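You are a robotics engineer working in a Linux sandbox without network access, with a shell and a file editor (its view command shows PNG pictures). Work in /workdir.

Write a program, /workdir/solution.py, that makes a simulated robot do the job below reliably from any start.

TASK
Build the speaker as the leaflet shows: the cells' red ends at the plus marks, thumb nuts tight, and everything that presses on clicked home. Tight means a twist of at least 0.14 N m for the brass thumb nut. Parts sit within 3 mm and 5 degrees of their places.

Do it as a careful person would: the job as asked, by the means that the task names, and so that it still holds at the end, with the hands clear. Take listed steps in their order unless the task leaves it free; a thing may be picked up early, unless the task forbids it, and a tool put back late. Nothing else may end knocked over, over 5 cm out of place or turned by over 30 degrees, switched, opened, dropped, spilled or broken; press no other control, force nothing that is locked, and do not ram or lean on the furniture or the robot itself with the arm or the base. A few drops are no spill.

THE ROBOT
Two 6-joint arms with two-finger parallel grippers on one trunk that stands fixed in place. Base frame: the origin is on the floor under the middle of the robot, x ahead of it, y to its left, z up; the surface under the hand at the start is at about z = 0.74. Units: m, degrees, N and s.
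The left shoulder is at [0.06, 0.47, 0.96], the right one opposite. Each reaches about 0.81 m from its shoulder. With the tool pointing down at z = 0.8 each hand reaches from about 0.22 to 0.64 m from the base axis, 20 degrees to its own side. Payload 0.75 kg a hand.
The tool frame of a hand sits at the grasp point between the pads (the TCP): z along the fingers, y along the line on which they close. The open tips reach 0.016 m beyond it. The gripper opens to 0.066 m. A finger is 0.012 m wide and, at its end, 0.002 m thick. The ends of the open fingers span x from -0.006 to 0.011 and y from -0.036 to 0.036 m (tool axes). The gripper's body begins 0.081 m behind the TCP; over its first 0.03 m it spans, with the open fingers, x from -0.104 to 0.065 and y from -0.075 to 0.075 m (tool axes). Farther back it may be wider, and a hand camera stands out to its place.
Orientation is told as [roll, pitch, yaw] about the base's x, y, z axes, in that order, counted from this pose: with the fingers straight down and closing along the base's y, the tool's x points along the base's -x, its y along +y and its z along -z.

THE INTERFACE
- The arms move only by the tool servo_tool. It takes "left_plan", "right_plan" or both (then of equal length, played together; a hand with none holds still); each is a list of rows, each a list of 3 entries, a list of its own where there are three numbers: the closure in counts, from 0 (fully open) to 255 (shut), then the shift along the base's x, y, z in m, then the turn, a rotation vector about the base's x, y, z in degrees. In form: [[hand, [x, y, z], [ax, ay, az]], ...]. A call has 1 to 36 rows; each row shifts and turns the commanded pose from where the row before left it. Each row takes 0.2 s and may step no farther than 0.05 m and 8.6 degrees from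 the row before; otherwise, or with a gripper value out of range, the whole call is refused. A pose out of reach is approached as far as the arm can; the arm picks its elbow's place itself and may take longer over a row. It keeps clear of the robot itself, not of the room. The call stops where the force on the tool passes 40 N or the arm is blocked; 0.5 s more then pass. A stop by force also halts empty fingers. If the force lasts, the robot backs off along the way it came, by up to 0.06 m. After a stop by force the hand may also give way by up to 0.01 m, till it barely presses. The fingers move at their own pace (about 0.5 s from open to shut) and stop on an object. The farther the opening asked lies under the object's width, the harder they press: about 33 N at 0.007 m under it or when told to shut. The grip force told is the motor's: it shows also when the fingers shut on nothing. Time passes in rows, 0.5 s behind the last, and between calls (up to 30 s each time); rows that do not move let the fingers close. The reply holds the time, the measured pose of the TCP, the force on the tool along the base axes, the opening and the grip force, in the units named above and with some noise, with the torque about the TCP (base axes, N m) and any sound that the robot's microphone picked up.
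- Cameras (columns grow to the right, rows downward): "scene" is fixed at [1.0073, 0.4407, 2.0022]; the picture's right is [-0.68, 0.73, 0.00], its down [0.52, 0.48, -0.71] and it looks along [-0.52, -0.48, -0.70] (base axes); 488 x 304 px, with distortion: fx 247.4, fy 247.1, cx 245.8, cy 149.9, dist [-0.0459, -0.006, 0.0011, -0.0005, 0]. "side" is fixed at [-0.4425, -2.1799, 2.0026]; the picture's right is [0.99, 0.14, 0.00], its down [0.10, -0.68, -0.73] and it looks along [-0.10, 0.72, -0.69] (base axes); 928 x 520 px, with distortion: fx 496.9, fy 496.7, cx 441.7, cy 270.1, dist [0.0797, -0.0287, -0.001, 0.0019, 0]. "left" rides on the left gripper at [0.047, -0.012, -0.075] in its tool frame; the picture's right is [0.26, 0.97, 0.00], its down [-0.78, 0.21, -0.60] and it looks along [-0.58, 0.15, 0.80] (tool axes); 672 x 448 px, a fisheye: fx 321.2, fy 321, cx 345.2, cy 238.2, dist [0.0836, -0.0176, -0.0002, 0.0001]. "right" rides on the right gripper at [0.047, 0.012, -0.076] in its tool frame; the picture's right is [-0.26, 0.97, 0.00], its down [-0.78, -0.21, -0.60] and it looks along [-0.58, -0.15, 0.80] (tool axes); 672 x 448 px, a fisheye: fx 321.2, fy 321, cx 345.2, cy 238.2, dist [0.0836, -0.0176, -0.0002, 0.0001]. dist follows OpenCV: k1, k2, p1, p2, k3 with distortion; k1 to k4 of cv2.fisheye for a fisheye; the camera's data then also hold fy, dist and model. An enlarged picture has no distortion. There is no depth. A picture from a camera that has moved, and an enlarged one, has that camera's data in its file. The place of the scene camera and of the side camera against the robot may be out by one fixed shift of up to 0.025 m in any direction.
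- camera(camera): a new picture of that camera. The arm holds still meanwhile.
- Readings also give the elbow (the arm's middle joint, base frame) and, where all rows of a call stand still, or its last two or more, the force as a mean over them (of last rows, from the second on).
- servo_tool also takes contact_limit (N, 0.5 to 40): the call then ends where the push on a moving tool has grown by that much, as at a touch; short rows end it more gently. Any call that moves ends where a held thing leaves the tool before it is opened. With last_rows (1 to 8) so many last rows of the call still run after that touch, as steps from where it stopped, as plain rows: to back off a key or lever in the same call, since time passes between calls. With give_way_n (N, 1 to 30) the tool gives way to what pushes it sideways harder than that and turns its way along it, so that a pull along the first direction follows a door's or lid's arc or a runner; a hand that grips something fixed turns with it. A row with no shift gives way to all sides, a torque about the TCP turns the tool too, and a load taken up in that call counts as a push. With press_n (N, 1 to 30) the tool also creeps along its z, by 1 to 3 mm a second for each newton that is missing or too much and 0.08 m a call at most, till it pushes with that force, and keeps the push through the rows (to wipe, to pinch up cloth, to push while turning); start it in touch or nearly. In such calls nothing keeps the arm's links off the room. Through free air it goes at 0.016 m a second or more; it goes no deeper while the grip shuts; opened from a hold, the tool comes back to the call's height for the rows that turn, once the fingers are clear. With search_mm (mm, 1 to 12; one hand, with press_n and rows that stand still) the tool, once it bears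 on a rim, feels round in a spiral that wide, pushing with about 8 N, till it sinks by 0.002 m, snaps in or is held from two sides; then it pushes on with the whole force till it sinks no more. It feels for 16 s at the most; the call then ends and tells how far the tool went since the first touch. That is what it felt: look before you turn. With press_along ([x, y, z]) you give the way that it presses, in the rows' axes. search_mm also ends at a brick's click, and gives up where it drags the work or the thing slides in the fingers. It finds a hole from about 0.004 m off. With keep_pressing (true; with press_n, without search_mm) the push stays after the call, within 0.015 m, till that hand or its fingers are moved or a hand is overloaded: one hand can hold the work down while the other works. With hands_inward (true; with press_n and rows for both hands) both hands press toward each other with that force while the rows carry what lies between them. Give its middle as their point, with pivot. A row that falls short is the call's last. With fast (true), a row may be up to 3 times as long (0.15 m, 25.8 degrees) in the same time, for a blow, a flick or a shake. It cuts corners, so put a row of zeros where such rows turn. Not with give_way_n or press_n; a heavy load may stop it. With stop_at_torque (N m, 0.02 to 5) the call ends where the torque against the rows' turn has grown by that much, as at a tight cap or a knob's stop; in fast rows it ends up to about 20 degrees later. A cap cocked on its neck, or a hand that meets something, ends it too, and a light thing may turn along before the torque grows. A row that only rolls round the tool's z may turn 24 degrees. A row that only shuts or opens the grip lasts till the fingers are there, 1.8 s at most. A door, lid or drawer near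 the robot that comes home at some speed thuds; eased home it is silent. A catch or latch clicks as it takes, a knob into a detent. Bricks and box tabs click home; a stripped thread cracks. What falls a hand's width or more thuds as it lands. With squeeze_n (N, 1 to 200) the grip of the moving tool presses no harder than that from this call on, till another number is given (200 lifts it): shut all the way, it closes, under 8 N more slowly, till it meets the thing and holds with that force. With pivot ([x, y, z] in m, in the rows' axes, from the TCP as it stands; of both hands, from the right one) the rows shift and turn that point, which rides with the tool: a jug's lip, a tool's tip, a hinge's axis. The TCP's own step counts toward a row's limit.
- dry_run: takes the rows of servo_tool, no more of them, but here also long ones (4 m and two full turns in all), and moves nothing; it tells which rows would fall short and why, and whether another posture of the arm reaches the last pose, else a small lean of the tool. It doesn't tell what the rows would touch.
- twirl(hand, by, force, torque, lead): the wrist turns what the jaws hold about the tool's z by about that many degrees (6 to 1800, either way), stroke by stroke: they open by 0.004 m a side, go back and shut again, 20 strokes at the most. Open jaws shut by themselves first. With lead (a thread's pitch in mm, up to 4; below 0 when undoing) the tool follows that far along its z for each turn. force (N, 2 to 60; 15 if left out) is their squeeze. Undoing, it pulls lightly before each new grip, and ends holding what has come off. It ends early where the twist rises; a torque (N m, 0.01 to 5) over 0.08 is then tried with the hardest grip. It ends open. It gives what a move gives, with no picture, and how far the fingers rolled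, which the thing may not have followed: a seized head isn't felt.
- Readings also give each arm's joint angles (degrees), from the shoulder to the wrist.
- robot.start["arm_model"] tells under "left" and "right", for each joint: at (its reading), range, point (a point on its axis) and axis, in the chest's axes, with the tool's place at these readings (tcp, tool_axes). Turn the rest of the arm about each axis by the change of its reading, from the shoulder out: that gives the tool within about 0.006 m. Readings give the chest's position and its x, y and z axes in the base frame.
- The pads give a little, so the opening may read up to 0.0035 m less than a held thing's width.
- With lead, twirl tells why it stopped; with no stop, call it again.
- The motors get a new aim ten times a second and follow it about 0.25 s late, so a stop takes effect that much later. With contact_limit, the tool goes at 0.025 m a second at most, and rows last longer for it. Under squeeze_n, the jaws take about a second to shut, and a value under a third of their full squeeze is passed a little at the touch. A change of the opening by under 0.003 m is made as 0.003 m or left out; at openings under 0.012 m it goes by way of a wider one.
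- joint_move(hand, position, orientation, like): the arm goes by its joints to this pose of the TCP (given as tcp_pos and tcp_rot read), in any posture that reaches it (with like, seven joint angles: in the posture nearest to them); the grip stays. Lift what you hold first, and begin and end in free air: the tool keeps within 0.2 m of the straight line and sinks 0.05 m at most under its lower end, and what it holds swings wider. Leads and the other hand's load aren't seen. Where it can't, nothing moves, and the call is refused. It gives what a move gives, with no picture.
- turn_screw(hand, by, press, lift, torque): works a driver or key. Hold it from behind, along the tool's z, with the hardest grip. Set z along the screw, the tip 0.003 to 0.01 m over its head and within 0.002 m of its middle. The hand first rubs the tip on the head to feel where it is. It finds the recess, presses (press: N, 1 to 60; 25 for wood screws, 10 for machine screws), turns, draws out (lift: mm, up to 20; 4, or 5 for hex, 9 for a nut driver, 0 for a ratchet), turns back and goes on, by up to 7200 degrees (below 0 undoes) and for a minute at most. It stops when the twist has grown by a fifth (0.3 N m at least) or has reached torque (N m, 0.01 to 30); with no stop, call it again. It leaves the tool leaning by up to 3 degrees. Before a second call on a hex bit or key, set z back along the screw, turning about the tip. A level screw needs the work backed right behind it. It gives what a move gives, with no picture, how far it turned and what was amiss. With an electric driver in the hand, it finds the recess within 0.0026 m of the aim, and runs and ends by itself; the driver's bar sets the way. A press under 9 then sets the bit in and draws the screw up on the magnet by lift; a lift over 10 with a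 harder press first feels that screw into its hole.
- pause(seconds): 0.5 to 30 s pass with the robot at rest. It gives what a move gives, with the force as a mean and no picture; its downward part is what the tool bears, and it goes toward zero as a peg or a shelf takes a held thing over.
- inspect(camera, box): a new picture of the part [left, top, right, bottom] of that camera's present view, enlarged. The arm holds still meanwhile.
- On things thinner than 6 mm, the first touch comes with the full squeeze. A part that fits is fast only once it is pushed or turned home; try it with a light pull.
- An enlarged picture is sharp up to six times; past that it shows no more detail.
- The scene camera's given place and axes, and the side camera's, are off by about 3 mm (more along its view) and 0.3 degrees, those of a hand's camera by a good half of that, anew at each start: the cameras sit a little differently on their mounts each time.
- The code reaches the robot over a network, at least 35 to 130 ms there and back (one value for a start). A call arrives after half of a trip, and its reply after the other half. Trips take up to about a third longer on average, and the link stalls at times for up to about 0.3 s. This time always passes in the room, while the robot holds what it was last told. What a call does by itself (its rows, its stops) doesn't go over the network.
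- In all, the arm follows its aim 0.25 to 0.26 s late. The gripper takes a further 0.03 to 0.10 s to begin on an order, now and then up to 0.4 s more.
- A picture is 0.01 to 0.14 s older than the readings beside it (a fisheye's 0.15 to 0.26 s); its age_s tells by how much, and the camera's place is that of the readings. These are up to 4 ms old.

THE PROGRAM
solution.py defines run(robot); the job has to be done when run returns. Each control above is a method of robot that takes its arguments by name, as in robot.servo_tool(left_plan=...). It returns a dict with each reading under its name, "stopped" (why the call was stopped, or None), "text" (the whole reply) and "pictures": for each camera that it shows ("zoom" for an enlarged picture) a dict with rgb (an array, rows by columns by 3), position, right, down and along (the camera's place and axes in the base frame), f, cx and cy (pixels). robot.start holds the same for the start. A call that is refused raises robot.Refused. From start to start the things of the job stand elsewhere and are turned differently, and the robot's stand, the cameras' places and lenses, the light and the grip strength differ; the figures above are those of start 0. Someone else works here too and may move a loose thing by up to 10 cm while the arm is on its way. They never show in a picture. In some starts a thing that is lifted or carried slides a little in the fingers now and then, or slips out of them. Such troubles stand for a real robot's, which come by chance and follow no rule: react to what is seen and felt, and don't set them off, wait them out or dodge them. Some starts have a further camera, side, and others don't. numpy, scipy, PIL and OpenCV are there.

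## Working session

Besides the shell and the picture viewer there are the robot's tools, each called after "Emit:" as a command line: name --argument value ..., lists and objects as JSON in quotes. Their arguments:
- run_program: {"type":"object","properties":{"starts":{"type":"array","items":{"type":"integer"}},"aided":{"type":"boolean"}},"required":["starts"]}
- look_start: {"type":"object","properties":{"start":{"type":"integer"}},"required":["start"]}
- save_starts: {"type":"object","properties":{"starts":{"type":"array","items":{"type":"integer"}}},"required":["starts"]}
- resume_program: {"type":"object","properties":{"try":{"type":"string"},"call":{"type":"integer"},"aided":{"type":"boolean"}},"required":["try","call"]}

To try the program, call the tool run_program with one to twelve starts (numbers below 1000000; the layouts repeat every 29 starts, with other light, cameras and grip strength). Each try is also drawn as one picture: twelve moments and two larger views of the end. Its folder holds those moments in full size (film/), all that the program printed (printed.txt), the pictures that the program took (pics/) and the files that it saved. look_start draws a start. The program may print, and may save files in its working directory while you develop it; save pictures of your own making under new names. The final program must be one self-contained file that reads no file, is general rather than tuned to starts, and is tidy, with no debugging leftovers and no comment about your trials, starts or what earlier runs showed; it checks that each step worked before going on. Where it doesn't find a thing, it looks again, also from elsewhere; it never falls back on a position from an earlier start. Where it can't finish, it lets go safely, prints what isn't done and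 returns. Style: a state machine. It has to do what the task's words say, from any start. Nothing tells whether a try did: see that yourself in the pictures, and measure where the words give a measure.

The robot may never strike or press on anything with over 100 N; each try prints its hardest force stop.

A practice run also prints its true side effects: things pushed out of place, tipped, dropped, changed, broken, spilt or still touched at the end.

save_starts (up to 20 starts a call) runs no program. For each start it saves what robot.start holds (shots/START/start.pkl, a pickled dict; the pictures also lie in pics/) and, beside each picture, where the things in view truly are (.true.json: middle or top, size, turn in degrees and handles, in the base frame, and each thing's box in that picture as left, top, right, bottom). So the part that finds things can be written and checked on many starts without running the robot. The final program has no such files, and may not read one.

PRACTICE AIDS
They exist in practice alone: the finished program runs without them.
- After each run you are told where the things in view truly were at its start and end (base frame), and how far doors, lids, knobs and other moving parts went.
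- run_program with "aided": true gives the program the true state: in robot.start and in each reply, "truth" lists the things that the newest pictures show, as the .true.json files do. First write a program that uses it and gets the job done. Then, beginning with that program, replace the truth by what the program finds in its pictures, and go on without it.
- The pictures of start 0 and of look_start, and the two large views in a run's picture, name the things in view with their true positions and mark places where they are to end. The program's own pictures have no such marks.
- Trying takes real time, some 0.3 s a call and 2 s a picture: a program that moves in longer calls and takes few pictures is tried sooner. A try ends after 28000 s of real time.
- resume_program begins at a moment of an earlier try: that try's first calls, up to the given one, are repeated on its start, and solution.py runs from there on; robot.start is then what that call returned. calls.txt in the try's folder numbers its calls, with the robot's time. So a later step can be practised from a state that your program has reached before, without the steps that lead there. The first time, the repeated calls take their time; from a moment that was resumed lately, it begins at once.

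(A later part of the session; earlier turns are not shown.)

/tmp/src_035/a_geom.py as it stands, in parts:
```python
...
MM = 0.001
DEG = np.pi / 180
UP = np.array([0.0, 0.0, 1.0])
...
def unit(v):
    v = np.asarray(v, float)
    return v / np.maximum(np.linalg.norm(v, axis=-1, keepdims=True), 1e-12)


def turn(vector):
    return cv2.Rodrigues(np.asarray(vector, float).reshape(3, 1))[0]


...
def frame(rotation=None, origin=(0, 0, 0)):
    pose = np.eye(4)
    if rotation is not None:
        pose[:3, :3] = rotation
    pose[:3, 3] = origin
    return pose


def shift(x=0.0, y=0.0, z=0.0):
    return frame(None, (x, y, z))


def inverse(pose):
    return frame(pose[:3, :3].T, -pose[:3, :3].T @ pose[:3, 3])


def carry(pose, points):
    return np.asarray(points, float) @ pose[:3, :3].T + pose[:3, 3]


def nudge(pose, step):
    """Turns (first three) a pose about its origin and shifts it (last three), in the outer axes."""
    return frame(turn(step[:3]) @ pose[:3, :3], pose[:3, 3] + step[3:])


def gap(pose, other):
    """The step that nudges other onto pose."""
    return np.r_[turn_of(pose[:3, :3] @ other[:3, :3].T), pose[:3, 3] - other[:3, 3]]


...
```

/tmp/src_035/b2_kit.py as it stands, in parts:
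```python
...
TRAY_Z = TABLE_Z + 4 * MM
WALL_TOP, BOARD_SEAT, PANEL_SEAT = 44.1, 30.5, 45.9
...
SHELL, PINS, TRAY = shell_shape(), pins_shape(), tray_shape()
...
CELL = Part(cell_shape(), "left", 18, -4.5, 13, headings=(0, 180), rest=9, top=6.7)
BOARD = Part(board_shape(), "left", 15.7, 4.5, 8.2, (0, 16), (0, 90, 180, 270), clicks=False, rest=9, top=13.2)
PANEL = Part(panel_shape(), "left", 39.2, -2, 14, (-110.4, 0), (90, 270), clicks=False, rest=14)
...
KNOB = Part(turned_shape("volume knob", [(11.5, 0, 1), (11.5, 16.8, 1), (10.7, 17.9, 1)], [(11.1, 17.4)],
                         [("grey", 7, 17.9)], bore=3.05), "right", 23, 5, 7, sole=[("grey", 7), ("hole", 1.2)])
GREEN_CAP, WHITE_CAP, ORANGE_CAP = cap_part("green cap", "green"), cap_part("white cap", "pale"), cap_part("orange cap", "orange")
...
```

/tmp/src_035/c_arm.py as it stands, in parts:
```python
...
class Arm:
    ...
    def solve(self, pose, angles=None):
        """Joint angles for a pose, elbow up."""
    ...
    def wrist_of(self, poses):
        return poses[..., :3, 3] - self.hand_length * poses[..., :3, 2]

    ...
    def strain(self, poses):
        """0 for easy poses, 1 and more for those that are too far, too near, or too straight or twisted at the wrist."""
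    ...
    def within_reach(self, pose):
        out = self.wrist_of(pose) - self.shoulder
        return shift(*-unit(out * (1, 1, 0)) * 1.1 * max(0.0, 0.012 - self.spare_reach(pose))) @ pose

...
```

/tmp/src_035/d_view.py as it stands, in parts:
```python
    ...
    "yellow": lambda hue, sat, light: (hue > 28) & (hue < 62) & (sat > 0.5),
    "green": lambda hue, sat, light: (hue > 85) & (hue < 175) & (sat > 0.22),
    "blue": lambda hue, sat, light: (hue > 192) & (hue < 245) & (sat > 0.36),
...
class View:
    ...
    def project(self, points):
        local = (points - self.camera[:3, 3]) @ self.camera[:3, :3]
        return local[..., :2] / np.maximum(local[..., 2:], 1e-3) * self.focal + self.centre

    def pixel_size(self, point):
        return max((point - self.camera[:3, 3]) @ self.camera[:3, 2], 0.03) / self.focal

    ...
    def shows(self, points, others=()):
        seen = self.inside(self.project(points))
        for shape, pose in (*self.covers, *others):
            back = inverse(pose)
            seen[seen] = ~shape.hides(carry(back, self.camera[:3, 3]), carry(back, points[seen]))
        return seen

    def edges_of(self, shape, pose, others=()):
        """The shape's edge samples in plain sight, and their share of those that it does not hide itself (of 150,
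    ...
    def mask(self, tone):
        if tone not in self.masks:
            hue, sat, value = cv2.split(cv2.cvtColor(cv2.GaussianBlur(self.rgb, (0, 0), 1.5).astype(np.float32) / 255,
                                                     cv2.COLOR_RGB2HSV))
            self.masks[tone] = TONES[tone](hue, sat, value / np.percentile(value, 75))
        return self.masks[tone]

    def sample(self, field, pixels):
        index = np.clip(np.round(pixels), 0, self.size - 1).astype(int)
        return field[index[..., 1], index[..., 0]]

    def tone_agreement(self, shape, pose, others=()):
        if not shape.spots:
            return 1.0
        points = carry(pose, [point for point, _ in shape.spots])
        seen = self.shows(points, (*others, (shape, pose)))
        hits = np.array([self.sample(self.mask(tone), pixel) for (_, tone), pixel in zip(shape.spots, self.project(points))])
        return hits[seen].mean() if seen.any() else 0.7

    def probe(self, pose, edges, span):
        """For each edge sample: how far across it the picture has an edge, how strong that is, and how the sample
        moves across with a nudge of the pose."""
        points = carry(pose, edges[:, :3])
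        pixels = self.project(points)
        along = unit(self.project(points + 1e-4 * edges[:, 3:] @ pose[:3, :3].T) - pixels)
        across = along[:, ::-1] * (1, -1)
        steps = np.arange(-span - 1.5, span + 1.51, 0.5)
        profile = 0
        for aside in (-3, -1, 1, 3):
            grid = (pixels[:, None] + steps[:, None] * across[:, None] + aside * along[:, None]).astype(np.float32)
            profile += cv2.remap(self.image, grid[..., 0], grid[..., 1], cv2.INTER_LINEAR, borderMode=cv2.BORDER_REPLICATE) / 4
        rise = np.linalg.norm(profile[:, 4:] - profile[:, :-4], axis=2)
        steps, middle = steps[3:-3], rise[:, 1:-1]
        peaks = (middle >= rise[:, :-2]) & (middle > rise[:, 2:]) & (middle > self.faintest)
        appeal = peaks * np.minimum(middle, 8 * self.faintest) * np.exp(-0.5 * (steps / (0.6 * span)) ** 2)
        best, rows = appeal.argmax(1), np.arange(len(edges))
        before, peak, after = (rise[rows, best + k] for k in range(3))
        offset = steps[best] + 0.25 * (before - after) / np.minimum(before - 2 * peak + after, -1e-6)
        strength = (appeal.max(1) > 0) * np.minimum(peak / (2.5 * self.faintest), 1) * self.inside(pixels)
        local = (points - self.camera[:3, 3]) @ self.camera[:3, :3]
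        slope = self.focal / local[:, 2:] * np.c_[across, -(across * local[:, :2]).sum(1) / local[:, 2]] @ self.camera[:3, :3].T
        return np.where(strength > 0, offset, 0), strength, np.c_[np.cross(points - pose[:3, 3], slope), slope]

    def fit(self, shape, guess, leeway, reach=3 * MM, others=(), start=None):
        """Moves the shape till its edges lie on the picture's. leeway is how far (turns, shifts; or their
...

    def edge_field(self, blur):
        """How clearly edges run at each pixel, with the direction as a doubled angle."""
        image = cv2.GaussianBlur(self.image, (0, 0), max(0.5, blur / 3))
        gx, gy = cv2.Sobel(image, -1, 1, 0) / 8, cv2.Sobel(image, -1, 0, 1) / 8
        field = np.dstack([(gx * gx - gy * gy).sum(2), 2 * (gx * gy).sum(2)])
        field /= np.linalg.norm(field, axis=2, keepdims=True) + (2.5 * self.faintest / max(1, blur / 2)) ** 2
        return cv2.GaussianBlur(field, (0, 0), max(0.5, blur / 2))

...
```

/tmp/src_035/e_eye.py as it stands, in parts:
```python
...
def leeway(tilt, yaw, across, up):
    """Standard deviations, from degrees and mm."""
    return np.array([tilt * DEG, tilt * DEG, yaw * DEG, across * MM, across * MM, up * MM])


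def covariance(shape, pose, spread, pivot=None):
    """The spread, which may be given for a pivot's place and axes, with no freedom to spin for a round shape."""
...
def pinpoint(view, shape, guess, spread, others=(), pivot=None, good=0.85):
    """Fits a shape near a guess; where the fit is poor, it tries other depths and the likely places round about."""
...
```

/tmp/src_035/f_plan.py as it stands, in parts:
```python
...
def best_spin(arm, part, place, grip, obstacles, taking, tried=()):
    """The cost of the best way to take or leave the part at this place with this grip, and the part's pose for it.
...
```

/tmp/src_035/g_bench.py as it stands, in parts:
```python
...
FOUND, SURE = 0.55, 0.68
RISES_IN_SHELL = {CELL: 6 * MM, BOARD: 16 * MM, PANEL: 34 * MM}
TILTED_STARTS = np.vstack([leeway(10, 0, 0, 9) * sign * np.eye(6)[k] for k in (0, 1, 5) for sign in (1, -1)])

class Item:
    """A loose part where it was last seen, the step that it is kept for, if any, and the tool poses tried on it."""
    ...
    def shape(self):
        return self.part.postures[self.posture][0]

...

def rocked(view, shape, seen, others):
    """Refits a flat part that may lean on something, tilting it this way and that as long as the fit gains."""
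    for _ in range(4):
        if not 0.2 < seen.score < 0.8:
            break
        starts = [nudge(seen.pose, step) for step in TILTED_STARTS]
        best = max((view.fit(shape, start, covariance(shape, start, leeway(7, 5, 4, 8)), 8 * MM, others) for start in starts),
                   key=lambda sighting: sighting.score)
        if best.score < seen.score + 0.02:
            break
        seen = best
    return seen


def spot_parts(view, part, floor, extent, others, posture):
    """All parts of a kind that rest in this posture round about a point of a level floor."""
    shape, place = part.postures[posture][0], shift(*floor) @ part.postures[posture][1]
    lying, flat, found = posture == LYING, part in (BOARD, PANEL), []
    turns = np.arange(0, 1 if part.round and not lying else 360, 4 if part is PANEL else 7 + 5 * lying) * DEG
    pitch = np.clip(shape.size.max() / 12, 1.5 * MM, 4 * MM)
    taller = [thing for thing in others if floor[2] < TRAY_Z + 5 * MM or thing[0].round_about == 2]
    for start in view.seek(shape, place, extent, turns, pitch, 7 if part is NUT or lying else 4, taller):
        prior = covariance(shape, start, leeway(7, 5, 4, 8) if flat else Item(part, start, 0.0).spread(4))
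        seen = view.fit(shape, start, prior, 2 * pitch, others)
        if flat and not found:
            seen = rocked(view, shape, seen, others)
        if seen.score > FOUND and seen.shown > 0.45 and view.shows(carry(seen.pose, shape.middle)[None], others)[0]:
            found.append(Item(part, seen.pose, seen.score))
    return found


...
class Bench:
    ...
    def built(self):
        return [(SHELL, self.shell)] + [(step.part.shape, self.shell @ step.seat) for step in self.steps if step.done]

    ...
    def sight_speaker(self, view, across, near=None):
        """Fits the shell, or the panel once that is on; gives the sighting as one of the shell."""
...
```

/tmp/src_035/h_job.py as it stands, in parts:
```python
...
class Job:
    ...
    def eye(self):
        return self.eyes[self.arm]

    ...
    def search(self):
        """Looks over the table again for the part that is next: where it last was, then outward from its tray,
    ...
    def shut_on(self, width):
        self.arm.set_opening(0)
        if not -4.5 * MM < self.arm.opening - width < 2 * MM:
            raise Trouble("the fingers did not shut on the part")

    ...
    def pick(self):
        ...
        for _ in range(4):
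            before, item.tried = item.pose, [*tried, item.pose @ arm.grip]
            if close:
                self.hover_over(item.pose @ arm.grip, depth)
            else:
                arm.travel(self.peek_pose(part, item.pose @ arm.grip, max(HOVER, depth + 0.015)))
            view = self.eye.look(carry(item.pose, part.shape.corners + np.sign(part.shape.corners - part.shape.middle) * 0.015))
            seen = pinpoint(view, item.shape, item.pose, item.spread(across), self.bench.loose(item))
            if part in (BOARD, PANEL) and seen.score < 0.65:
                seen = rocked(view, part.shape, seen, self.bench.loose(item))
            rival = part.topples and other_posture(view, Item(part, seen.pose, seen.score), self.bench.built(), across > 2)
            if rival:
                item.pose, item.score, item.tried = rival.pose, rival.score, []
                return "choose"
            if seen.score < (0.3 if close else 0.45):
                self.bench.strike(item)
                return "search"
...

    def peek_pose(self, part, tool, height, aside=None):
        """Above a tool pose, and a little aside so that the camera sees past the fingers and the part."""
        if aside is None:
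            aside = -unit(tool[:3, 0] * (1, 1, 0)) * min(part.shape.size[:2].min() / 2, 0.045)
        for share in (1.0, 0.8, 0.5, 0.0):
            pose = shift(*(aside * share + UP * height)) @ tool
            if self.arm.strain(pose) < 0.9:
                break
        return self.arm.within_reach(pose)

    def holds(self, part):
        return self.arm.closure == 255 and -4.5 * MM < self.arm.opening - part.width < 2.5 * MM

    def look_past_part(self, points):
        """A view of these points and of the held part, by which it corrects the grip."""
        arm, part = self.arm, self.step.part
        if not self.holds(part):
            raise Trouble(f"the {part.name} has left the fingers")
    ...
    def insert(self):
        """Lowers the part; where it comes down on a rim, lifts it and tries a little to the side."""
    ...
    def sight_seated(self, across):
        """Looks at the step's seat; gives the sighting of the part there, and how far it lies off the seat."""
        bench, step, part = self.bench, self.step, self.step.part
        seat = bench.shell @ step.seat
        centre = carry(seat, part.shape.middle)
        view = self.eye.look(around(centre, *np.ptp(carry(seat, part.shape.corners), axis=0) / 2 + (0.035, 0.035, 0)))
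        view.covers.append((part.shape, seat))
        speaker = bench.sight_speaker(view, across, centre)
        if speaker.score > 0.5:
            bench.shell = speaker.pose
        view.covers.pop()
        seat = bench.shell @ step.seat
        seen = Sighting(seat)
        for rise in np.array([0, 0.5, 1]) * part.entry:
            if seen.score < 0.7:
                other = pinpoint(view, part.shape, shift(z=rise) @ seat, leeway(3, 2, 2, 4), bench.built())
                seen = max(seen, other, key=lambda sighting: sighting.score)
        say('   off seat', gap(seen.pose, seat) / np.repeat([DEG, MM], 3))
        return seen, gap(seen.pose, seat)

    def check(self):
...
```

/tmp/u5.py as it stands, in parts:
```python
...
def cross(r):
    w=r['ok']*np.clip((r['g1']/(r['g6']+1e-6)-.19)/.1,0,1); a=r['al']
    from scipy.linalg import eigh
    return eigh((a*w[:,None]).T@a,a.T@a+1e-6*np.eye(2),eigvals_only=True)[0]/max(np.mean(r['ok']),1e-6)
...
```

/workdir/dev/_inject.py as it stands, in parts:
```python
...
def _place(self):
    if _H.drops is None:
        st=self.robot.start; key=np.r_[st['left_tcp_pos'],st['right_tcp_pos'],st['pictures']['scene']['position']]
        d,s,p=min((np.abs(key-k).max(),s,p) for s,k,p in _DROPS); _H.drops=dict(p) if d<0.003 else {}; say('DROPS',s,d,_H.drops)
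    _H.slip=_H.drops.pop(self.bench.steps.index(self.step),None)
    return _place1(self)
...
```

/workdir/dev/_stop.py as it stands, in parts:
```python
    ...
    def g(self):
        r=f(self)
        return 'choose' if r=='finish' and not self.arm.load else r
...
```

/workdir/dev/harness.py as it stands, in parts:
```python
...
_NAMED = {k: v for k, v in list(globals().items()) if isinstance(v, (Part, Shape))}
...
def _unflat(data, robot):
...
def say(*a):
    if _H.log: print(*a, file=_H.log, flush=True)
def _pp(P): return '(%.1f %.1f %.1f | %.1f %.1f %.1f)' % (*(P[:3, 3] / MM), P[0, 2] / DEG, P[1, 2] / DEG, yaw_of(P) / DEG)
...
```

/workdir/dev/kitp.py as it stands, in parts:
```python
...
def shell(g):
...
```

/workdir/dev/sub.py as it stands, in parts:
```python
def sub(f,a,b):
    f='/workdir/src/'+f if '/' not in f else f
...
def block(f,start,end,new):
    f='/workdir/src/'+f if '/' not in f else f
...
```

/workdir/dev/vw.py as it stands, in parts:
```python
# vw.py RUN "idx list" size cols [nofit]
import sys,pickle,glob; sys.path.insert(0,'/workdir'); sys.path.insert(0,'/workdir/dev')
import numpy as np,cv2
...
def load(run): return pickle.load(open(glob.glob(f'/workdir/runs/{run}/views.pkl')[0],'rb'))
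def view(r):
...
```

```bash
cd /workdir; cat > /tmp/p36.py <<'EOF'
import sys; sys.path.insert(0,'/workdir/dev')
from sub import *
# A
block('h_job.py','    def peek_pose(','    def holds(','''    def peek_pose(self, part, tool, height, aside=None):
        """Above a tool pose, and a little aside so that the camera sees past the fingers and the part. Where the arm
        does not reach as far aside as is asked, the hand swings out at the wrist."""
        arm = self.arm
        way = -unit(tool[:3, 0] * (1, 1, 0)) * min(part.shape.size[:2].min() / 2, 0.045) if aside is None else aside
        for share in (1.0, 0.8, 0.5, 0.0):
            pose = shift(*(way * share + UP * height)) @ tool
            if arm.strain(pose) < 0.9:
                break
        pose = arm.within_reach(pose)
        if aside is not None:
            wrist = arm.wrist_of(pose)
            swing = turn(np.cross(pose[:3, 2], min(1 - share, 0.5) * aside) / arm.hand_length)
            pose = frame(swing, wrist - swing @ wrist) @ pose
        return pose

''')
# B
sub('h_job.py','''        view.covers.append((part.shape, seat))
        speaker = bench.sight_speaker(view, across, centre)
        if speaker.score > 0.5:
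            bench.shell = speaker.pose
        view.covers.pop()
        seat = bench.shell @ step.seat
''','''        view.covers.append((part.shape, seat))
        speaker = bench.sight_speaker(view, across, centre)
        if speaker.score > 0.5:
            bench.shell = speaker.pose
        view.covers.pop()
        seat = bench.shell @ step.seat
''')
EOF
python3 /tmp/p36.py
cat > /tmp/v1.py <<'EOF'
import sys,glob,re; sys.path.insert(0,'/workdir/dev')
from vw import *
print=_print0
for f in sorted(glob.glob('/workdir/runs/03[2-5]_start*/snap_*_place.pkl')):
    j=_unflat(pickle.load(open(f,'rb')),None)
    if j.step.part is not PANEL: continue
    arm,bench,step,part=j.arm,j.bench,j.step,PANEL
    seat = inverse(bench.shell) @ best_spin(arm, part, bench.shell @ step.seat, arm.grip, bench.built(), False)[1]
    tool=bench.shell@seat@arm.grip; aside=bench.shell[:3,0]*.085
    p=j.peek_pose(part,tool,part.entry+.028,aside)
    c=carry(inverse(bench.shell)@p@inverse(arm.grip),part.shape.corners)
    c0=carry(seat,part.shape.corners)
    print(f.split('runs/')[1],arm.side,'sw %.0f'%(np.linalg.norm(gap(p,tool)[:3])/DEG),'strain %.2f'%arm.strain(p),'d',np.round((inverse(bench.shell)[:3,:3]@(p-tool)[:3,3])/MM),'lowest over seat',np.round((c[:,2].min()-c0[:,2].min())/MM), 'hl %.3f'%arm.hand_length)
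EOF
timeout 200 python3 /tmp/v1.py | awk '$4>0 || NR%12==0'
cat > /tmp/v2.py <<'EOF'
import glob,re,collections,numpy as np,sys
sys.path.insert(0,'/workdir/dev')
from vw import *
print=_print0
W={p.name:p.width/MM for p in _NAMED.values() if isinstance(p,Part)}
D=collections.defaultdict(list)
for f in sorted(glob.glob('/workdir/runs/03[1-5]_start*/log.txt')):
    st=nm=None; prev=0
    for l in open(f):
        m=re.match(r'STATE (\w+) call \d+ step -?\d+ (.*) (left|right) t',l)
        if m: st,nm=m.group(1),m.group(2); prev=0; continue
        m=re.search(r' n3 d\[[ 0.]*\].* o([\d.]+) g(\d+)',l)
        m2=re.search(r' o([\d.]+) g(\d+)',l)
        if m and st in('pick','screw') and int(m.group(2))>15 and prev<10: D[st,nm].append(float(m.group(1))-W[nm])
        if m2: prev=int(m2.group(2))
for k,v in D.items(): v=np.sort(v); print(k,len(v),v[:4],np.median(v).round(1),v[-5:])
EOF
timeout 100 python3 /tmp/v2.py
```

```text
032_start40/snap_0227_place.pkl left sw 5 strain 0.79 d [85. -0. 43.] lowest over seat 41.0 hl 0.200
034_start34/snap_0233_place.pkl left sw 12 strain 0.81 d [85. -0. 47.] lowest over seat 43.0 hl 0.200
034_start34/snap_0251_place.pkl left sw 12 strain 0.85 d [85. -0. 46.] lowest over seat 43.0 hl 0.200
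034_start34/snap_0301_place.pkl left sw 12 strain 0.00 d [42.  0. 46.] lowest over seat 43.0 hl 0.200
034_start34/snap_0307_place.pkl left sw 12 strain 0.00 d [42.  0. 47.] lowest over seat 43.0 hl 0.200
034_start42/snap_0377_place.pkl left sw 5 strain 0.85 d [84. -0. 43.] lowest over seat 41.0 hl 0.200
034_start6/snap_0267_place.pkl left sw 5 strain 0.72 d [85. -0. 43.] lowest over seat 41.0 hl 0.200
034_start62/snap_0251_place.pkl left sw 0 strain 0.00 d [85. -0. 42.] lowest over seat 42.0 hl 0.200
035_start34/snap_0280_place.pkl left sw 12 strain 0.70 d [85.  0. 47.] lowest over seat 43.0 hl 0.200
035_start34/snap_0331_place.pkl left sw 12 strain 0.82 d [85.  0. 47.] lowest over seat 43.0 hl 0.200
035_start34/snap_0402_place.pkl left sw 12 strain 0.81 d [85. -0. 47.] lowest over seat 43.0 hl 0.200
035_start34/snap_0474_place.pkl left sw 12 strain 0.80 d [85. -0. 47.] lowest over seat 43.0 hl 0.200
035_start59/snap_0306_place.pkl left sw 0 strain 0.00 d [85.  0. 42.] lowest over seat 42.0 hl 0.200
('pick', 'cell') 104 [-1.2 -1.  -1.  -1. ] -0.9 [2.4 3.6 7.  7.  7.2]
('pick', 'amplifier board') 44 [-3.2 -1.  -1.  -1. ] -0.9 [-0.8 -0.8 -0.7 -0.7 -0.4]
('pick', 'front panel') 46 [-1.6 -1.6 -1.6 -1.6] -1.5 [-1.4 -1.4 -1.4 -1.4  4.5]
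('pick', 'driver') 73 [-1.6 -1.6 -1.6 -1.6] -1.3 [-1.2 -1.2 -1.2 -1.2 -1.1]
('pick', 'grille') 65 [-2.3 -2.2 -2.2 -2. ] -1.0 [-0.7 -0.7 -0.7 -0.7 -0.7]
('pick', 'tweeter') 74 [-21.  -11.   -1.9  -1.9] -1.7 [-1.5 -1.5 -1.4 -1.3  1.8]
('pick', 'volume knob') 38 [-23.  -23.  -23.   -1.8] -1.6 [-1.2 -1.1 -1.1 -1.1 -1. ]
('pick', 'green cap') 32 [-1.7 -1.7 -1.7 -1.6] -1.4 [-1.1 -1.1 -1.1 -1.1 -1.1]
('pick', 'white cap') 27 [-1.8 -1.8 -1.7 -1.7] -1.3 [-1.1 -1.1 -1.1 -1.   1.2]
('pick', 'orange cap') 27 [-1.6 -1.6 -1.6 -1.5] -1.4 [-1.2 -1.2 -1.2 -1.2 -1.1]
('pick', 'thumb nut') 179 [-21.5  -2.3  -2.2  -2.2] -1.1 [-0.6 -0.6 -0.6 -0.6  3.3]
('screw', 'thumb nut') 219 [-2.3 -2.3 -2.3 -2.3] -1.8 [-0.7 -0.6 -0.6 -0.6 -0.6]
```

```bash
cd /workdir; cat src/b2_kit.py | sed -n 1,223p
```

```text
# ---------------------------------------------------------------- the kit (mm; x along the speaker, y toward the knob)

TABLE_Z = 0.74
TRAY_Z = TABLE_Z + 4 * MM
WALL_TOP, BOARD_SEAT, PANEL_SEAT = 44.1, 30.5, 45.9
PANEL_TOP = PANEL_SEAT + 4
STEM_SHOULDER = BOARD_SEAT + 20
STUD_PLACES = [(x, y) for x in (-117, 117) for y in (-41, 41)]
STUD_PROFILE = [(2.9, PANEL_SEAT, 0), (2.9, 59.0, 0), (1.95, 60.2, 1)]
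STEM_PROFILE = [(4.95, 2.4, 1), (4.95, 20.0, 1), (2.7, 20.0, 0), (2.7, 24.5, 0), (1.4, 26.9, 1)]
SHAFT_PROFILE = [(4.2, 13.2, 1), (4.2, 20.0, 1), (2.7, 20.0, 0), (2.7, 24.5, 0), (1.4, 26.9, 1)]


def turned_shape(name, profile, circles=(), colours=(), count=32, bore=None):
    """An upright turned part. Circles are (radius, height) on its top, the first being its rim; bore is the radius
    of the hole in its underside."""
    radius = max(r for r, _, _ in profile)
    shape = Shape(name, (-radius, -radius, profile[0][1]), (radius, radius, profile[-1][1]), round_about=2)
    shape.lathe(profile, count=count)
    for k, (r, z) in enumerate(circles):
        shape.circle(0, 0, z, r, count if k == 0 else count // 2)
    del shape.lines[:1]
    if bore:
        shape.circle(0, 0, 0, bore, count // 2, top=False)
    for tone, r, z in colours:
        shape.colour(tone, ring_points(r, z + 0.2, 6))
    return shape


def add_pins(shape):
    for x in (-42, 42):
        shape.lathe([(2.05, BOARD_SEAT, 0), (2.05, 35.6, 0), (0.8, 38.4, 1)], x, 22, 8)


def shell_shape():
    shape = Shape("shell", (-130, -55, 0), (130, 55, 60))
    shape.box(0, 0, 130, 55, 0, 5.5)
    shape.rectangle(0, 0, WALL_TOP, 130, 55, 6)
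    shape.rectangle(0, 0, 2, 130, 55, 8, top=False)
    a, b = 6.75, 1.7
    plus = np.array([(a, -b), (a, b), (b, b), (b, a), (-b, a), (-b, b), (-a, b), (-a, -b), (-b, -b), (-b, -a), (b, -a), (b, -b)])
    for side in (-1, 1):
        shape.box(side * 128.75, 0, 1.25, 55, 0, WALL_TOP)
        shape.box(0, side * 53.75, 130, 1.25, 0, WALL_TOP)
        shape.mark(stroke((side * 127.5, -30, WALL_TOP), (side * 127.5, 30, WALL_TOP), 4), top=False)
        shape.mark(stroke((-100, side * 52.5, WALL_TOP), (100, side * 52.5, WALL_TOP), 10), top=False)
        row = side * 17.55
        shape.outline(plus + (side * 54, row), 5.7)
        shape.rectangle(-side * 54, row, 5.7, a, b)
        shape.box(0, row, 25, 4.9, 5, 9.2, 7)
        shape.colour("red", [(side * 54 + dx, row, 6) for dx in (-3, 0, 3)])
        for end in (-1, 1):
            for y in (6.4, 28.6):
                shape.box(end * 21, side * y, 3, 1.45, 5, 18.9, 6)
            shape.box(end * 34.5, row, 1, 5, 5, 23.1, 4)
            shape.lathe([(3.8, 6, 0), (3.8, BOARD_SEAT, 1)], end * 42, side * 22, 8)
    for x, y in STUD_PLACES:
        shape.lathe([(7.5, 6, 0), (7.5, PANEL_SEAT, 1)], x, y, 10)
        shape.lathe(STUD_PROFILE, x, y, 10)
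    add_pins(shape)
    shape.colour("dark", [(x, y, 45) for x in (-100, -50, 0, 50, 100) for y in (-49, 49)] + [(x, 0, 45) for x in (-122, 122)])
    return shape


def pins_shape():
    shape = Shape("pins", (-46, 18, BOARD_SEAT), (46, 26, 39))
    add_pins(shape)
    return shape


def panel_shape():
    shape = Shape("front panel", (-130, -55, 0), (130, 55, 4))
    shape.box(0, 0, 130, 55, 0, 4, 6)
    shape.rectangle(0, 0, 0, 130, 55, 6, top=False)
    for x, y in STUD_PLACES:
        shape.circle(x, y, 4, 3.6, 12)
    for side in (-1, 1):
        shape.circle(side * 114, 0, 4, 8, 24)
        shape.circle(side * 68, 0, 4, 23.5, 40)
    for x in (-24, 0, 24):
        shape.circle(x, -20, 4, 6.2, 10)
        for y in (-37.85, -31.25):
            shape.mark(stroke((x - 8, y, 4), (x + 8, y, 4), 4))
    shape.circle(0, 16, 4, 6.2, 10)
    shape.colour("green", [(x, -34.5, 4.2) for x in (-29, -24, -19)])
    shape.colour("orange", [(x, -34.5, 4.2) for x in (19, 24, 29)])
    shape.colour("grey", [(x, y, 4.2) for x in (-95, 95) for y in (-42, 42)] + [(0, 42, 4.2)])
    return shape


def board_shape():
    shape = Shape("amplifier board", (-48, -30, 0), (48, 30, 27))
    shape.box(0, 0, 48, 30, 0, 2.4, 4)
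    shape.rectangle(0, 0, 0, 48, 30, 10, top=False)
    for x in (-42, 42):
        shape.circle(x, 22, 2.4, 2.65, 10)
    for x in (-24, 0, 24):
        shape.lathe(STEM_PROFILE, x, -20, 8)
    shape.box(0, 16, 7.85, 7.85, 2.4, 13.2, 4)
    shape.rectangle(0, 16, 2.4, 7.85, 7.85, 5, top=False)
    shape.lathe(SHAFT_PROFILE, 0, 16, 8)
    for y in (-2, 10):
        shape.lathe([(3.85, 2.4, 0), (3.85, 10.8, 1)], 29, y, 10)
    shape.box(-29, 1, 6.9, 6.9, 2.4, 4.6, 4)
    shape.colour("green", [(x, y, 2.6) for x, y in ((-42, -12), (-42, 10), (-25, 22), (25, 24), (42, 8), (42, -22), (-12, -4), (12, -4))])
    shape.colour("blue", [(x, 16 + y, 13.4) for x in (-6, 6) for y in (-6, 6)])
    return shape


def cell_shape():
    shape = Shape("cell", (-32.5, -9, -9), (32.5, 9, 9), round_about=0)
    shape.lathe([(9, -32.5, 1), (9, 19.5, 1), (9, 32.3, 1)], count=28, rotation=turn((0, np.pi / 2, 0)))
    shape.top_lines += [stroke((x, -6, 7.5), (x, 6, 7.5), 6) for x in (-32.5, 19.5, 32.3)]
    shape.colour("red", [(x, y, 8.4) for x in (23, 28) for y in (-4, 4)])
    shape.colour("blue", [(x, y, 8.4) for x in (-28, -8, 14) for y in (-4, 4)])
    return shape


def tray_shape():
    shape = Shape("tray", (-150, -135, 0), (150, 135, 10))
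    for side in (-1, 1):
        shape.box(side * 148, 0, 4, 137, 0, 10)
        shape.box(0, side * 133, 152, 4, 0, 10)
    return shape


def fingers_shape(opening):
    """Both fingers, in the tool's frame."""
    shape = Shape("fingers", (-10, -42, -10), (13, 42, 17))
    for side in (-1, 1):
        def place(points):
            return (np.array(points, float) + (0, opening / MM / 2, 0)) * (1, side, 1)
        shape.block(place([(x, y, 16.4) for x in (-1.8, 8.7) for y in (0, 1.5)] + [(x, y, -32) for x in (-21, 19) for y in (0, 23.5)]))
        shape.block(place(box_corners((-30, 0, -62), (25, 33, -40))))
        shape.mark(stroke(*place([(8.7, 0, 16.4), (-1.84, 0, 16.4)]), 8))
        shape.mark(stroke(*place([(-1.84, 0.17, 16.4), (-11.7, 3.03, -10.4)]), 12))
        shape.mark(stroke(*place([(8.7, 0.62, 16.4), (14.22, 12.22, -10.4)]), 12))
    return shape


def peg_shape(name, profile, lift):
    """What stands out of the panel of a stud, stem or shaft, from the panel's top."""
    profile = [(r, max(z + lift - PANEL_TOP, 0.0), crease) for r, z, crease in profile]
    return turned_shape(name, profile, [profile[-1][:2]], count=20)


SHELL, PINS, TRAY = shell_shape(), pins_shape(), tray_shape()
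STUD = peg_shape("stud", STUD_PROFILE, 0)
STEM = peg_shape("stem", STEM_PROFILE, BOARD_SEAT)
SHAFT = peg_shape("shaft", SHAFT_PROFILE, BOARD_SEAT)
FLANGE = turned_shape("flange", [(26, 0, 1), (26, 11.2, 1)], [(26, 11.2), (23, 11.2)], count=40)


STANDING, LYING, UPTURNED = range(3)


class Part:
    """A kind of part and how it is held: the width between the pads, the spot (x, y) between them, how low the
    fingertips go, and the headings of the hand. entry is its way from the first touch to its seat, rest how high it
    lies in its tray, top where the fingertips can press on it. If it can topple, keel is the slope of its axis then,
    flank the tones of its side at some heights, if they differ from its top's, and sole those of its underside at
    some radii."""

    def __init__(self, shape, home, width, tips, entry, spot=(0, 0), headings=(0,), clicks=True, rest=0, top=None,
                 keel=0, flank=(), sole=()):
        self.shape, self.name, self.home, self.clicks = shape, shape.name, home, clicks
        self.width, self.entry, self.rest = width * MM, entry * MM, TRAY_Z + rest * MM
        self.spot, self.headings = np.array([*spot, tips]) * MM, np.array(headings) * DEG
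        self.round, self.topples = shape.round_about == 2, bool(sole)
        self.top = shape.corners[:, 2].max() if top is None else top * MM
        self.postures = [(shape, shift(z=rest * MM))]
        if self.topples:
            radii, heights = shape.lathes[0][0][:, :2].T
            flank = flank or [(shape.spots[0][1], z) for z in np.linspace(0, heights[-1], 5)[1:-1]]
            side = [(tone, [(np.interp(z, heights, radii) + 0.2, y, z) for y in (-2, 2)]) for tone, z in flank]
            underside = [(tone, ring_points(radius, -0.2, 6)) for tone, radius in sole]
            self.postures += [(shape.toppled(slope, spots), shape.resting(slope)) for slope, spots in ((keel * DEG, side), (-np.pi / 2, underside))]
            self.waist = heights[radii > radii.max() - 0.1].mean() * MM


def cap_part(name, tone):
    shape = turned_shape(name, [(7.5, 0, 1), (7.5, 12.7, 0), (6.8, 14.1, 1)], [(7.2, 13.6)], [(tone, 4.5, 14.1)], bore=3.05)
    return Part(shape, "right", 15, 4, 7, sole=[(tone, 5.5), ("hole", 1.2)])


CELL = Part(cell_shape(), "left", 18, -4.5, 13, headings=(0, 180), rest=9, top=6.7)
BOARD = Part(board_shape(), "left", 15.7, 4.5, 8.2, (0, 16), (0, 90, 180, 270), clicks=False, rest=9, top=13.2)
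PANEL = Part(panel_shape(), "left", 39.2, -2, 14, (-110.4, 0), (90, 270), clicks=False, rest=14)
NUT = Part(turned_shape("thumb nut", [(7, 0, 1), (7, 3, 1), (10.8, 3, 1), (10.8, 13, 1)], [(10.8, 13), (3.3, 13)],
                        [("yellow", 7.5, 13)], bore=3.3), "left", 21.5, 2.0, 10, clicks=False, sole=[("yellow", 5.5)])
DRIVER = Part(turned_shape("driver", [(14.8, 0, 1), (14.8, 11.8, 1), (22.8, 25.8, 0), (22.8, 27.8, 0), (26, 27.8, 1), (26, 39, 1)],
                           [(26, 39), (23, 39)], [("dark", 15, 39), *[("not red", r, 39) for r in (24.2, 24.5, 24.8)]], 40),
              "right", 52, 30, 27.8, clicks=False, keel=22, sole=[("dark", 9)],
              flank=[("dark", 3), ("dark", 6), ("dark", 9), ("not dark", 17), ("not dark", 23)])
GRILLE = Part(turned_shape("grille", [(29.6, 0, 1), (29.6, 15.9, 1)], [(29.6, 15.9), (26.35, 15.9)],
                           [("red", 28, 15.9)], 48), "right", 59.2, 4, 11.2)
TWEETER = Part(turned_shape("tweeter", [(7.1, 0, 1), (7.1, 8.3, 0), (10.5, 8.3, 1), (10.5, 18.5, 0), (9.7, 19.5, 0)],
                            [(10.3, 19), (7, 19.5)], [("dark", 8.7, 19.5)]), "right", 21, 11.3, 8.3, sole=[("dark", 4)])
KNOB = Part(turned_shape("volume knob", [(11.5, 0, 1), (11.5, 16.8, 1), (10.7, 17.9, 1)], [(11.1, 17.4)],
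                         [("grey", 7, 17.9)], bore=3.05), "right", 23, 5, 7, sole=[("grey", 7), ("hole", 1.2)])
GREEN_CAP, WHITE_CAP, ORANGE_CAP = cap_part("green cap", "green"), cap_part("white cap", "pale"), cap_part("orange cap", "orange")


class Step:
    """A part and its seat in the shell's frame; peg is the shape on the panel that it slips over."""

    def __init__(self, part, x, y, z, yaw=0.0, peg=None):
        self.part, self.peg = part, peg
        self.seat = frame(about_z(yaw * DEG), np.array([x, y, z]) * MM)
        self.done = self.fast = False
        self.tries = self.pushes = 0


def leaflet():
    return ([Step(CELL, 0, 17.5, 19), Step(CELL, 0, -17.5, 19, 180), Step(BOARD, 0, 0, BOARD_SEAT), Step(PANEL, 0, 0, PANEL_SEAT)]
            + [Step(NUT, x, y, PANEL_TOP, peg=STUD) for x, y in STUD_PLACES]
            + [Step(DRIVER, x, 0, PANEL_TOP - 27.8) for x in (-68, 68)]
            + [Step(GRILLE, x, 0, PANEL_TOP, peg=FLANGE) for x in (-68, 68)]
            + [Step(TWEETER, x, 0, PANEL_TOP - 8.3) for x in (-114, 114)]
            + [Step(KNOB, 0, 16, STEM_SHOULDER, peg=SHAFT)]
            + [Step(cap, x, -20, STEM_SHOULDER, peg=STEM) for cap, x in ((GREEN_CAP, -24), (WHITE_CAP, 0), (ORANGE_CAP, 24))])
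```

```bash
cd /workdir; cat > /tmp/p37.py <<'EOF'
import sys; sys.path.insert(0,'/workdir/dev')
from sub import *
sub('h_job.py','for share in (1.0, 0.8, 0.5, 0.0):\n            pose = shift(*(way','for share in np.linspace(1, 0, 6):\n            pose = shift(*(way')
sub('h_job.py','min(1 - share, 0.5) * aside','min(1 - share, 0.6) * aside')
# B
sub('h_job.py','''        say('   off seat', gap(seen.pose, seat) / np.repeat([DEG, MM], 3))
        return seen, gap(seen.pose, seat)
''','''        if part is PANEL and seen.score > 0.45:
            others = [*bench.built()[1:], (part.shape, seen.pose)]
            under = pinpoint(view, SHELL, seen.pose @ inverse(step.seat), leeway(0.6, 0.6, 1, 2), others)
            if under.score > max(speaker.score, 0.5):
                bench.shell = under.pose
        return seen, gap(seen.pose, bench.shell @ step.seat)
''')
# G
sub('h_job.py','-4.5 * MM < self.arm.opening - width < 2 * MM','-3.5 * MM < self.arm.opening - width < 0.6 * MM')
# C
sub('d_view.py','''    "green":''','''    "glint": lambda hue, sat, light: (hue > 28) & (hue < 75) & (sat > 0.15) & (light > 1.2),
    "green":''')
sub('d_view.py','''        hits = np.array([self.sample(self.mask(tone), pixel) for (_, tone), pixel in zip(shape.spots, self.project(points))])
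''','''        hits = np.array([self.sample(self.mask(tone), pixel) or (tone == "yellow" and self.sample(self.mask("glint"), pixel))
                         for (_, tone), pixel in zip(shape.spots, self.project(points))])
''')
# D
block('d_view.py','    def probe(','        rise = np.linalg.norm(profile[:, 4:]','''    def profiles(self, pose, edges, steps):
        """For each edge sample: its pixel, the ways along and across it, and the colours at these steps across."""
        points = carry(pose, edges[:, :3])
        pixels = self.project(points)
        along = unit(self.project(points + 1e-4 * edges[:, 3:] @ pose[:3, :3].T) - pixels)
        across = along[:, ::-1] * (1, -1)
        profile = 0
        for aside in (-3, -1, 1, 3):
            grid = (pixels[:, None] + steps[..., None] * across[:, None] + aside * along[:, None]).astype(np.float32)
            profile += cv2.remap(self.image, grid[..., 0], grid[..., 1], cv2.INTER_LINEAR, borderMode=cv2.BORDER_REPLICATE) / 4
        return pixels, along, across, profile

    def probe(self, pose, edges, span):
        """For each edge sample: how far across it the picture has an edge, how strong that is, and how the sample
        moves across with a nudge of the pose."""
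        points, steps = carry(pose, edges[:, :3]), np.arange(-span - 1.5, span + 1.51, 0.5)
        pixels, _, across, profile = self.profiles(pose, edges, steps)
''')
sub('d_view.py','''    def edge_field(self''','''    def crispness(self, shape, pose, others=()):
        """The share of a shape's edges that agree and are crisp, as a shadow's are not, in the direction where it is least."""
        edges = self.edges_of(shape, pose, others)[0]
        if len(edges) < 8:
            return 0.0
        finest = max(2.0, 0.45 * MM / self.pixel_size(carry(pose, shape.middle)))
        offset, strength, _ = self.probe(pose, edges, 1.5 * finest)
        _, along, _, profile = self.profiles(pose, edges, offset[:, None] + (-6, -1, 1, 6))
        near, far = (np.linalg.norm(profile[:, k] - profile[:, 3 - k], axis=1) for k in (1, 0))
        weight = strength * (np.abs(offset) < 0.7 * finest) * np.clip(10 * near / (far + 1e-6) - 1.9, 0, 1)
        return np.linalg.eigvals(np.linalg.solve(along.T @ along + 1e-6 * np.eye(2), along.T @ (along * weight[:, None]))).real.min()

    def edge_field(self''')
sub('g_bench.py','''        if flat and not found:
            seen = rocked(view, shape, seen, others)
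        if seen.score > FOUND and seen.shown > 0.45 and view.shows(carry(seen.pose, shape.middle)[None], others)[0]:
            found.append(Item(part, seen.pose, seen.score))
''','''        if not found and (flat or (part is CELL and seen.score < 0.65)):
            seen = rocked(view, shape, seen, others)
        if seen.score > FOUND and seen.shown > 0.45 and view.shows(carry(seen.pose, shape.middle)[None], others)[0]:
            most = max(view.crispness(shape, seen.pose, others) / 0.7, FOUND + 0.01) if part in COLOURLESS else 1.0
            found.append(Item(part, seen.pose, min(seen.score, most)))
''')
sub('g_bench.py','TILTED_STARTS =','COLOURLESS = (KNOB, WHITE_CAP)\nTILTED_STARTS =')
# E
block('g_bench.py','def rocked(','def spot_parts','''def unrolled(pose):
    """The pose, spun about its x axis till its y axis is level."""
    level = unit(np.cross(UP, pose[:3, 0]))
    return frame(np.c_[pose[:3, 0], level, np.cross(pose[:3, 0], level)], pose[:3, 3])


def rocked(view, shape, seen, others):
    """Refits a flat or long part that may lean on something, tilting it this way and that as long as the fit gains."""
    for _ in range(4):
        if not 0.2 < seen.score < 0.8:
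            break
        starts = [nudge(seen.pose, step) for step in TILTED_STARTS]
        if shape.round_about == 0:
            starts = map(unrolled, starts)
        best = max((view.fit(shape, start, covariance(shape, start, leeway(7, 5, 4, 8)), 8 * MM, others) for start in starts),
                   key=lambda sighting: sighting.score)
        if best.score < seen.score + (0.06 if shape.round_about == 0 else 0.02):
            break
        seen = best
    return seen


''')
sub('h_job.py','if part in (BOARD, PANEL) and seen.score < 0.65:','if part in (CELL, BOARD, PANEL) and seen.score < 0.65:')
# debug lines out
import re
s=open('/workdir/src/h_job.py').read(); s=re.sub(r'\n *say\(.*','',s); open('/workdir/src/h_job.py','w').write(s)
EOF
python3 /tmp/p37.py; grep -n "say(" src/*.py
cat > /tmp/v3.py <<'EOF'
# B test
import sys,glob,re; sys.path.insert(0,'/workdir/dev')
from vw import *
print=_print0
for run in sorted(glob.glob('/workdir/runs/03[245]_start*')):
    nm=run.split('/')[-1]
    try: V=load(nm)
    except Exception: continue
    for r in V:
        if r['state']!='check': continue
        fs=r['fits']
        if len(fs)<2 or fs[0]['shape']!='SHELL' or fs[1]['shape']!='PANEL.shape': continue
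        sp=fs[0]; seen=max(fs[1:],key=lambda f:f['score']); v=view(r); seat=shift(z=PANEL_SEAT*MM)
        shell=sp['pose'] if sp['score']>.5 else sp['guess']
        others=[(_NAMED[n],p) for n,p in sp['others'] if n!='PANEL.shape']+[(PANEL.shape,seen['pose'])]
        u=pinpoint(v,SHELL,seen['pose']@inverse(seat),leeway(.6,.6,1,2),others)
        new=u.pose if u.score>max(sp['score'],.5) and seen['score']>.45 else shell
        def d(s):
            o=gap(seen['pose'],s@seat); return '%.1f° xy%.1f z%.1f %s'%(np.linalg.norm(o[:3])/DEG,np.hypot(*o[3:5])/MM,o[5]/MM,'ok' if np.hypot(*o[3:5])<2.5*MM and np.linalg.norm(o[:3])<2.5*DEG and o[5]<2.2*MM else 'OFF')
        tr=[t['centre'][2] for t in r['truth'] if 'panel' in t.get('name','')]
        print(nm[2:],r['n'],'p%.2f s%.2f u%.2f'%(seen['score'],sp['score'],u.score),d(shell),'->',d(new),tr)
EOF
cat > /tmp/v4.py <<'EOF'
import sys,glob,re,time; sys.path.insert(0,'/workdir/dev')
from vw import *
print=_print0
# E
V=load('035_start3')
for n in (37,46):
    r=V[n]; v=view(r)
    for t in r['truth']:
        if 'cell' in t.get('name',''): print(n,r['state'],t['centre'],t.get('tilt'))
    for f in r['fits']: print('  old',f['shape'],round(f['score'],2),_pp(f['pose']))
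    c=[t for t in r['truth'] if 'cell' in t.get('name','')]
    for t in c:
        t0=time.time()
        for it in spot_parts(v,CELL,(*t['centre'][:2],TRAY_Z),(.1,.16),[],0): print('  new',round(it.score,2),_pp(it.pose),np.round(it.pose[2,:3],2),'%.1fs'%(time.time()-t0))
# normal path cells
for run in ('035_start10','035_start37','035_start59','034_start6','032_start40'):
    for r in load(run):
        if r['state']=='take_stock' and r['side']=='left' and any(f['shape']=='CELL.shape' for f in r['fits']):
            v=view(r); f=[f for f in r['fits'] if f['shape']=='CELL.shape']
            print(run,r['n'],[round(x['score'],2) for x in f],[(round(it.score,2),round(it.pose[2,0],2)) for it in spot_parts(v,CELL,(*f[0]['pose'][:2,3],TRAY_Z),(.1,.16),[],0)])
# C
V=load('035_start44')
for r in V:
    for f in r['fits']:
        if f['shape'] and f['shape'].startswith('NUT') and r['state']=='pick' and 'sole' in f['shape']:
            v=view(r); print('C',r['n'],f['shape'],round(f['score'],2),round(v.tone_agreement(_NAMED[f['shape']],f['pose']),2))
# D
import collections
D=collections.defaultdict(list)
for run in sorted(glob.glob('/workdir/runs/03[245]_start*')):
    nm=run.split('/')[-1]
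    try: V=load(nm)
    except Exception: continue
    for r in V:
        fs=[f for f in r['fits'] if f['shape'] in ('KNOB.shape','WHITE_CAP.shape') and r['state']=='take_stock']
        if not fs: continue
        v=view(r)
        for k in ('KNOB.shape','WHITE_CAP.shape'):
            g=[f for f in fs if f['shape']==k]
            if g:
                f=max(g,key=lambda f:f['score']); D[k,nm].append((round(f['score'],2),round(v.crispness(_NAMED[k],f['pose'])/.7,2)))
for k in ('KNOB.shape','WHITE_CAP.shape'):
    print(k,sorted([max(v) for (a,_),v in D.items() if a==k],key=lambda x:x[1])[:12])
EOF
(timeout 200 python3 /tmp/v3.py > /tmp/v3.out 2>&1 &) ; timeout 200 python3 /tmp/v4.py 2>&1 | cut -c1-260; sleep 3; cat /tmp/v3.out
```

```text
37 pick [0.479, 0.244, 0.753] 0
37 pick [0.399, 0.175, 0.76] 21
  old CELL.shape 0.4 (400.5 182.4 757.2 | -0.0 -0.2 -97.1)
  new 0.82 (400.0 181.8 760.2 | -1.5 -21.6 -93.9) [-0.38  0.    0.93] 0.3s
  new 0.83 (400.0 181.8 760.2 | -1.5 -21.6 -93.9) [-0.38  0.    0.93] 0.3s
46 pick [0.479, 0.244, 0.753] 0
46 pick [0.399, 0.175, 0.76] 21
  old CELL.shape 0.44 (401.8 185.3 752.2 | 0.0 0.3 -97.9)
  new 0.86 (399.8 181.9 759.7 | -1.7 -21.4 -93.8) [-0.37  0.    0.93] 0.3s
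  new 0.86 (399.8 181.9 759.8 | -1.7 -21.4 -93.8) [-0.37  0.01  0.93] 0.3s
035_start10 24 [np.float32(0.61), np.float32(0.76), np.float32(0.56)] [(np.float32(0.74), np.float64(-0.0)), (np.float32(0.61), np.float64(0.0))]
035_start37 24 [np.float32(0.75), np.float32(0.65)] [(np.float32(0.74), np.float64(-0.0)), (np.float32(0.6), np.float64(0.0)), (np.float32(0.57), np.float64(0.0))]
035_start59 22 [np.float32(0.7), np.float32(0.82)] [(np.float32(0.7), np.float64(0.0)), (np.float32(0.57), np.float64(0.0))]
034_start6 22 [np.float32(0.71), np.float32(0.83)] [(np.float32(0.74), np.float64(0.01)), (np.float32(0.83), np.float64(-0.0))]
032_start40 22 [np.float32(0.71)] [(np.float32(0.72), np.float64(-0.0))]
C 86 NUT.sole_shape 0.93 1.0
C 87 NUT.sole_shape 0.58 0.83
C 89 NUT.sole_shape 0.88 1.0
C 90 NUT.sole_shape 0.59 0.67
C 92 NUT.sole_shape 0.89 1.0
C 93 NUT.sole_shape 0.58 0.67
C 95 NUT.sole_shape 0.89 1.0
C 96 NUT.sole_shape 0.57 1.0
C 98 NUT.sole_shape 0.87 1.0
C 99 NUT.sole_shape 0.57 0.67
C 101 NUT.sole_shape 0.87 1.0
C 102 NUT.sole_shape 0.52 1.0
C 107 NUT.sole_shape 0.91 1.0
C 108 NUT.sole_shape 0.5 1.0
C 109 NUT.sole_shape 0.88 1.0
C 110 NUT.sole_shape 0.85 1.0
C 110 NUT.sole_shape 0.86 1.0
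C 111 NUT.sole_shape 0.93 1.0
C 111 NUT.sole_shape 0.93 1.0
KNOB.shape [(np.float32(0.65), np.float64(0.4)), (np.float32(0.57), np.float64(0.6)), (np.float32(0.68), np.float64(0.65)), (np.float32(0.6), np.float64(0.66)), (np.float32(0.65), np.float64(0.67)), (np.float32(0.71), np.float64(0.68)), (np.float32(0.67), np.f
WHITE_CAP.shape [(np.float32(0.79), np.float64(0.87)), (np.float32(0.7), np.float64(0.92)), (np.float32(0.82), np.float64(0.97)), (np.float32(0.75), np.float64(0.98)), (np.float32(0.76), np.float64(0.99)), (np.float32(0.75), np.float64(0.99)), (np.float32(0.84
```

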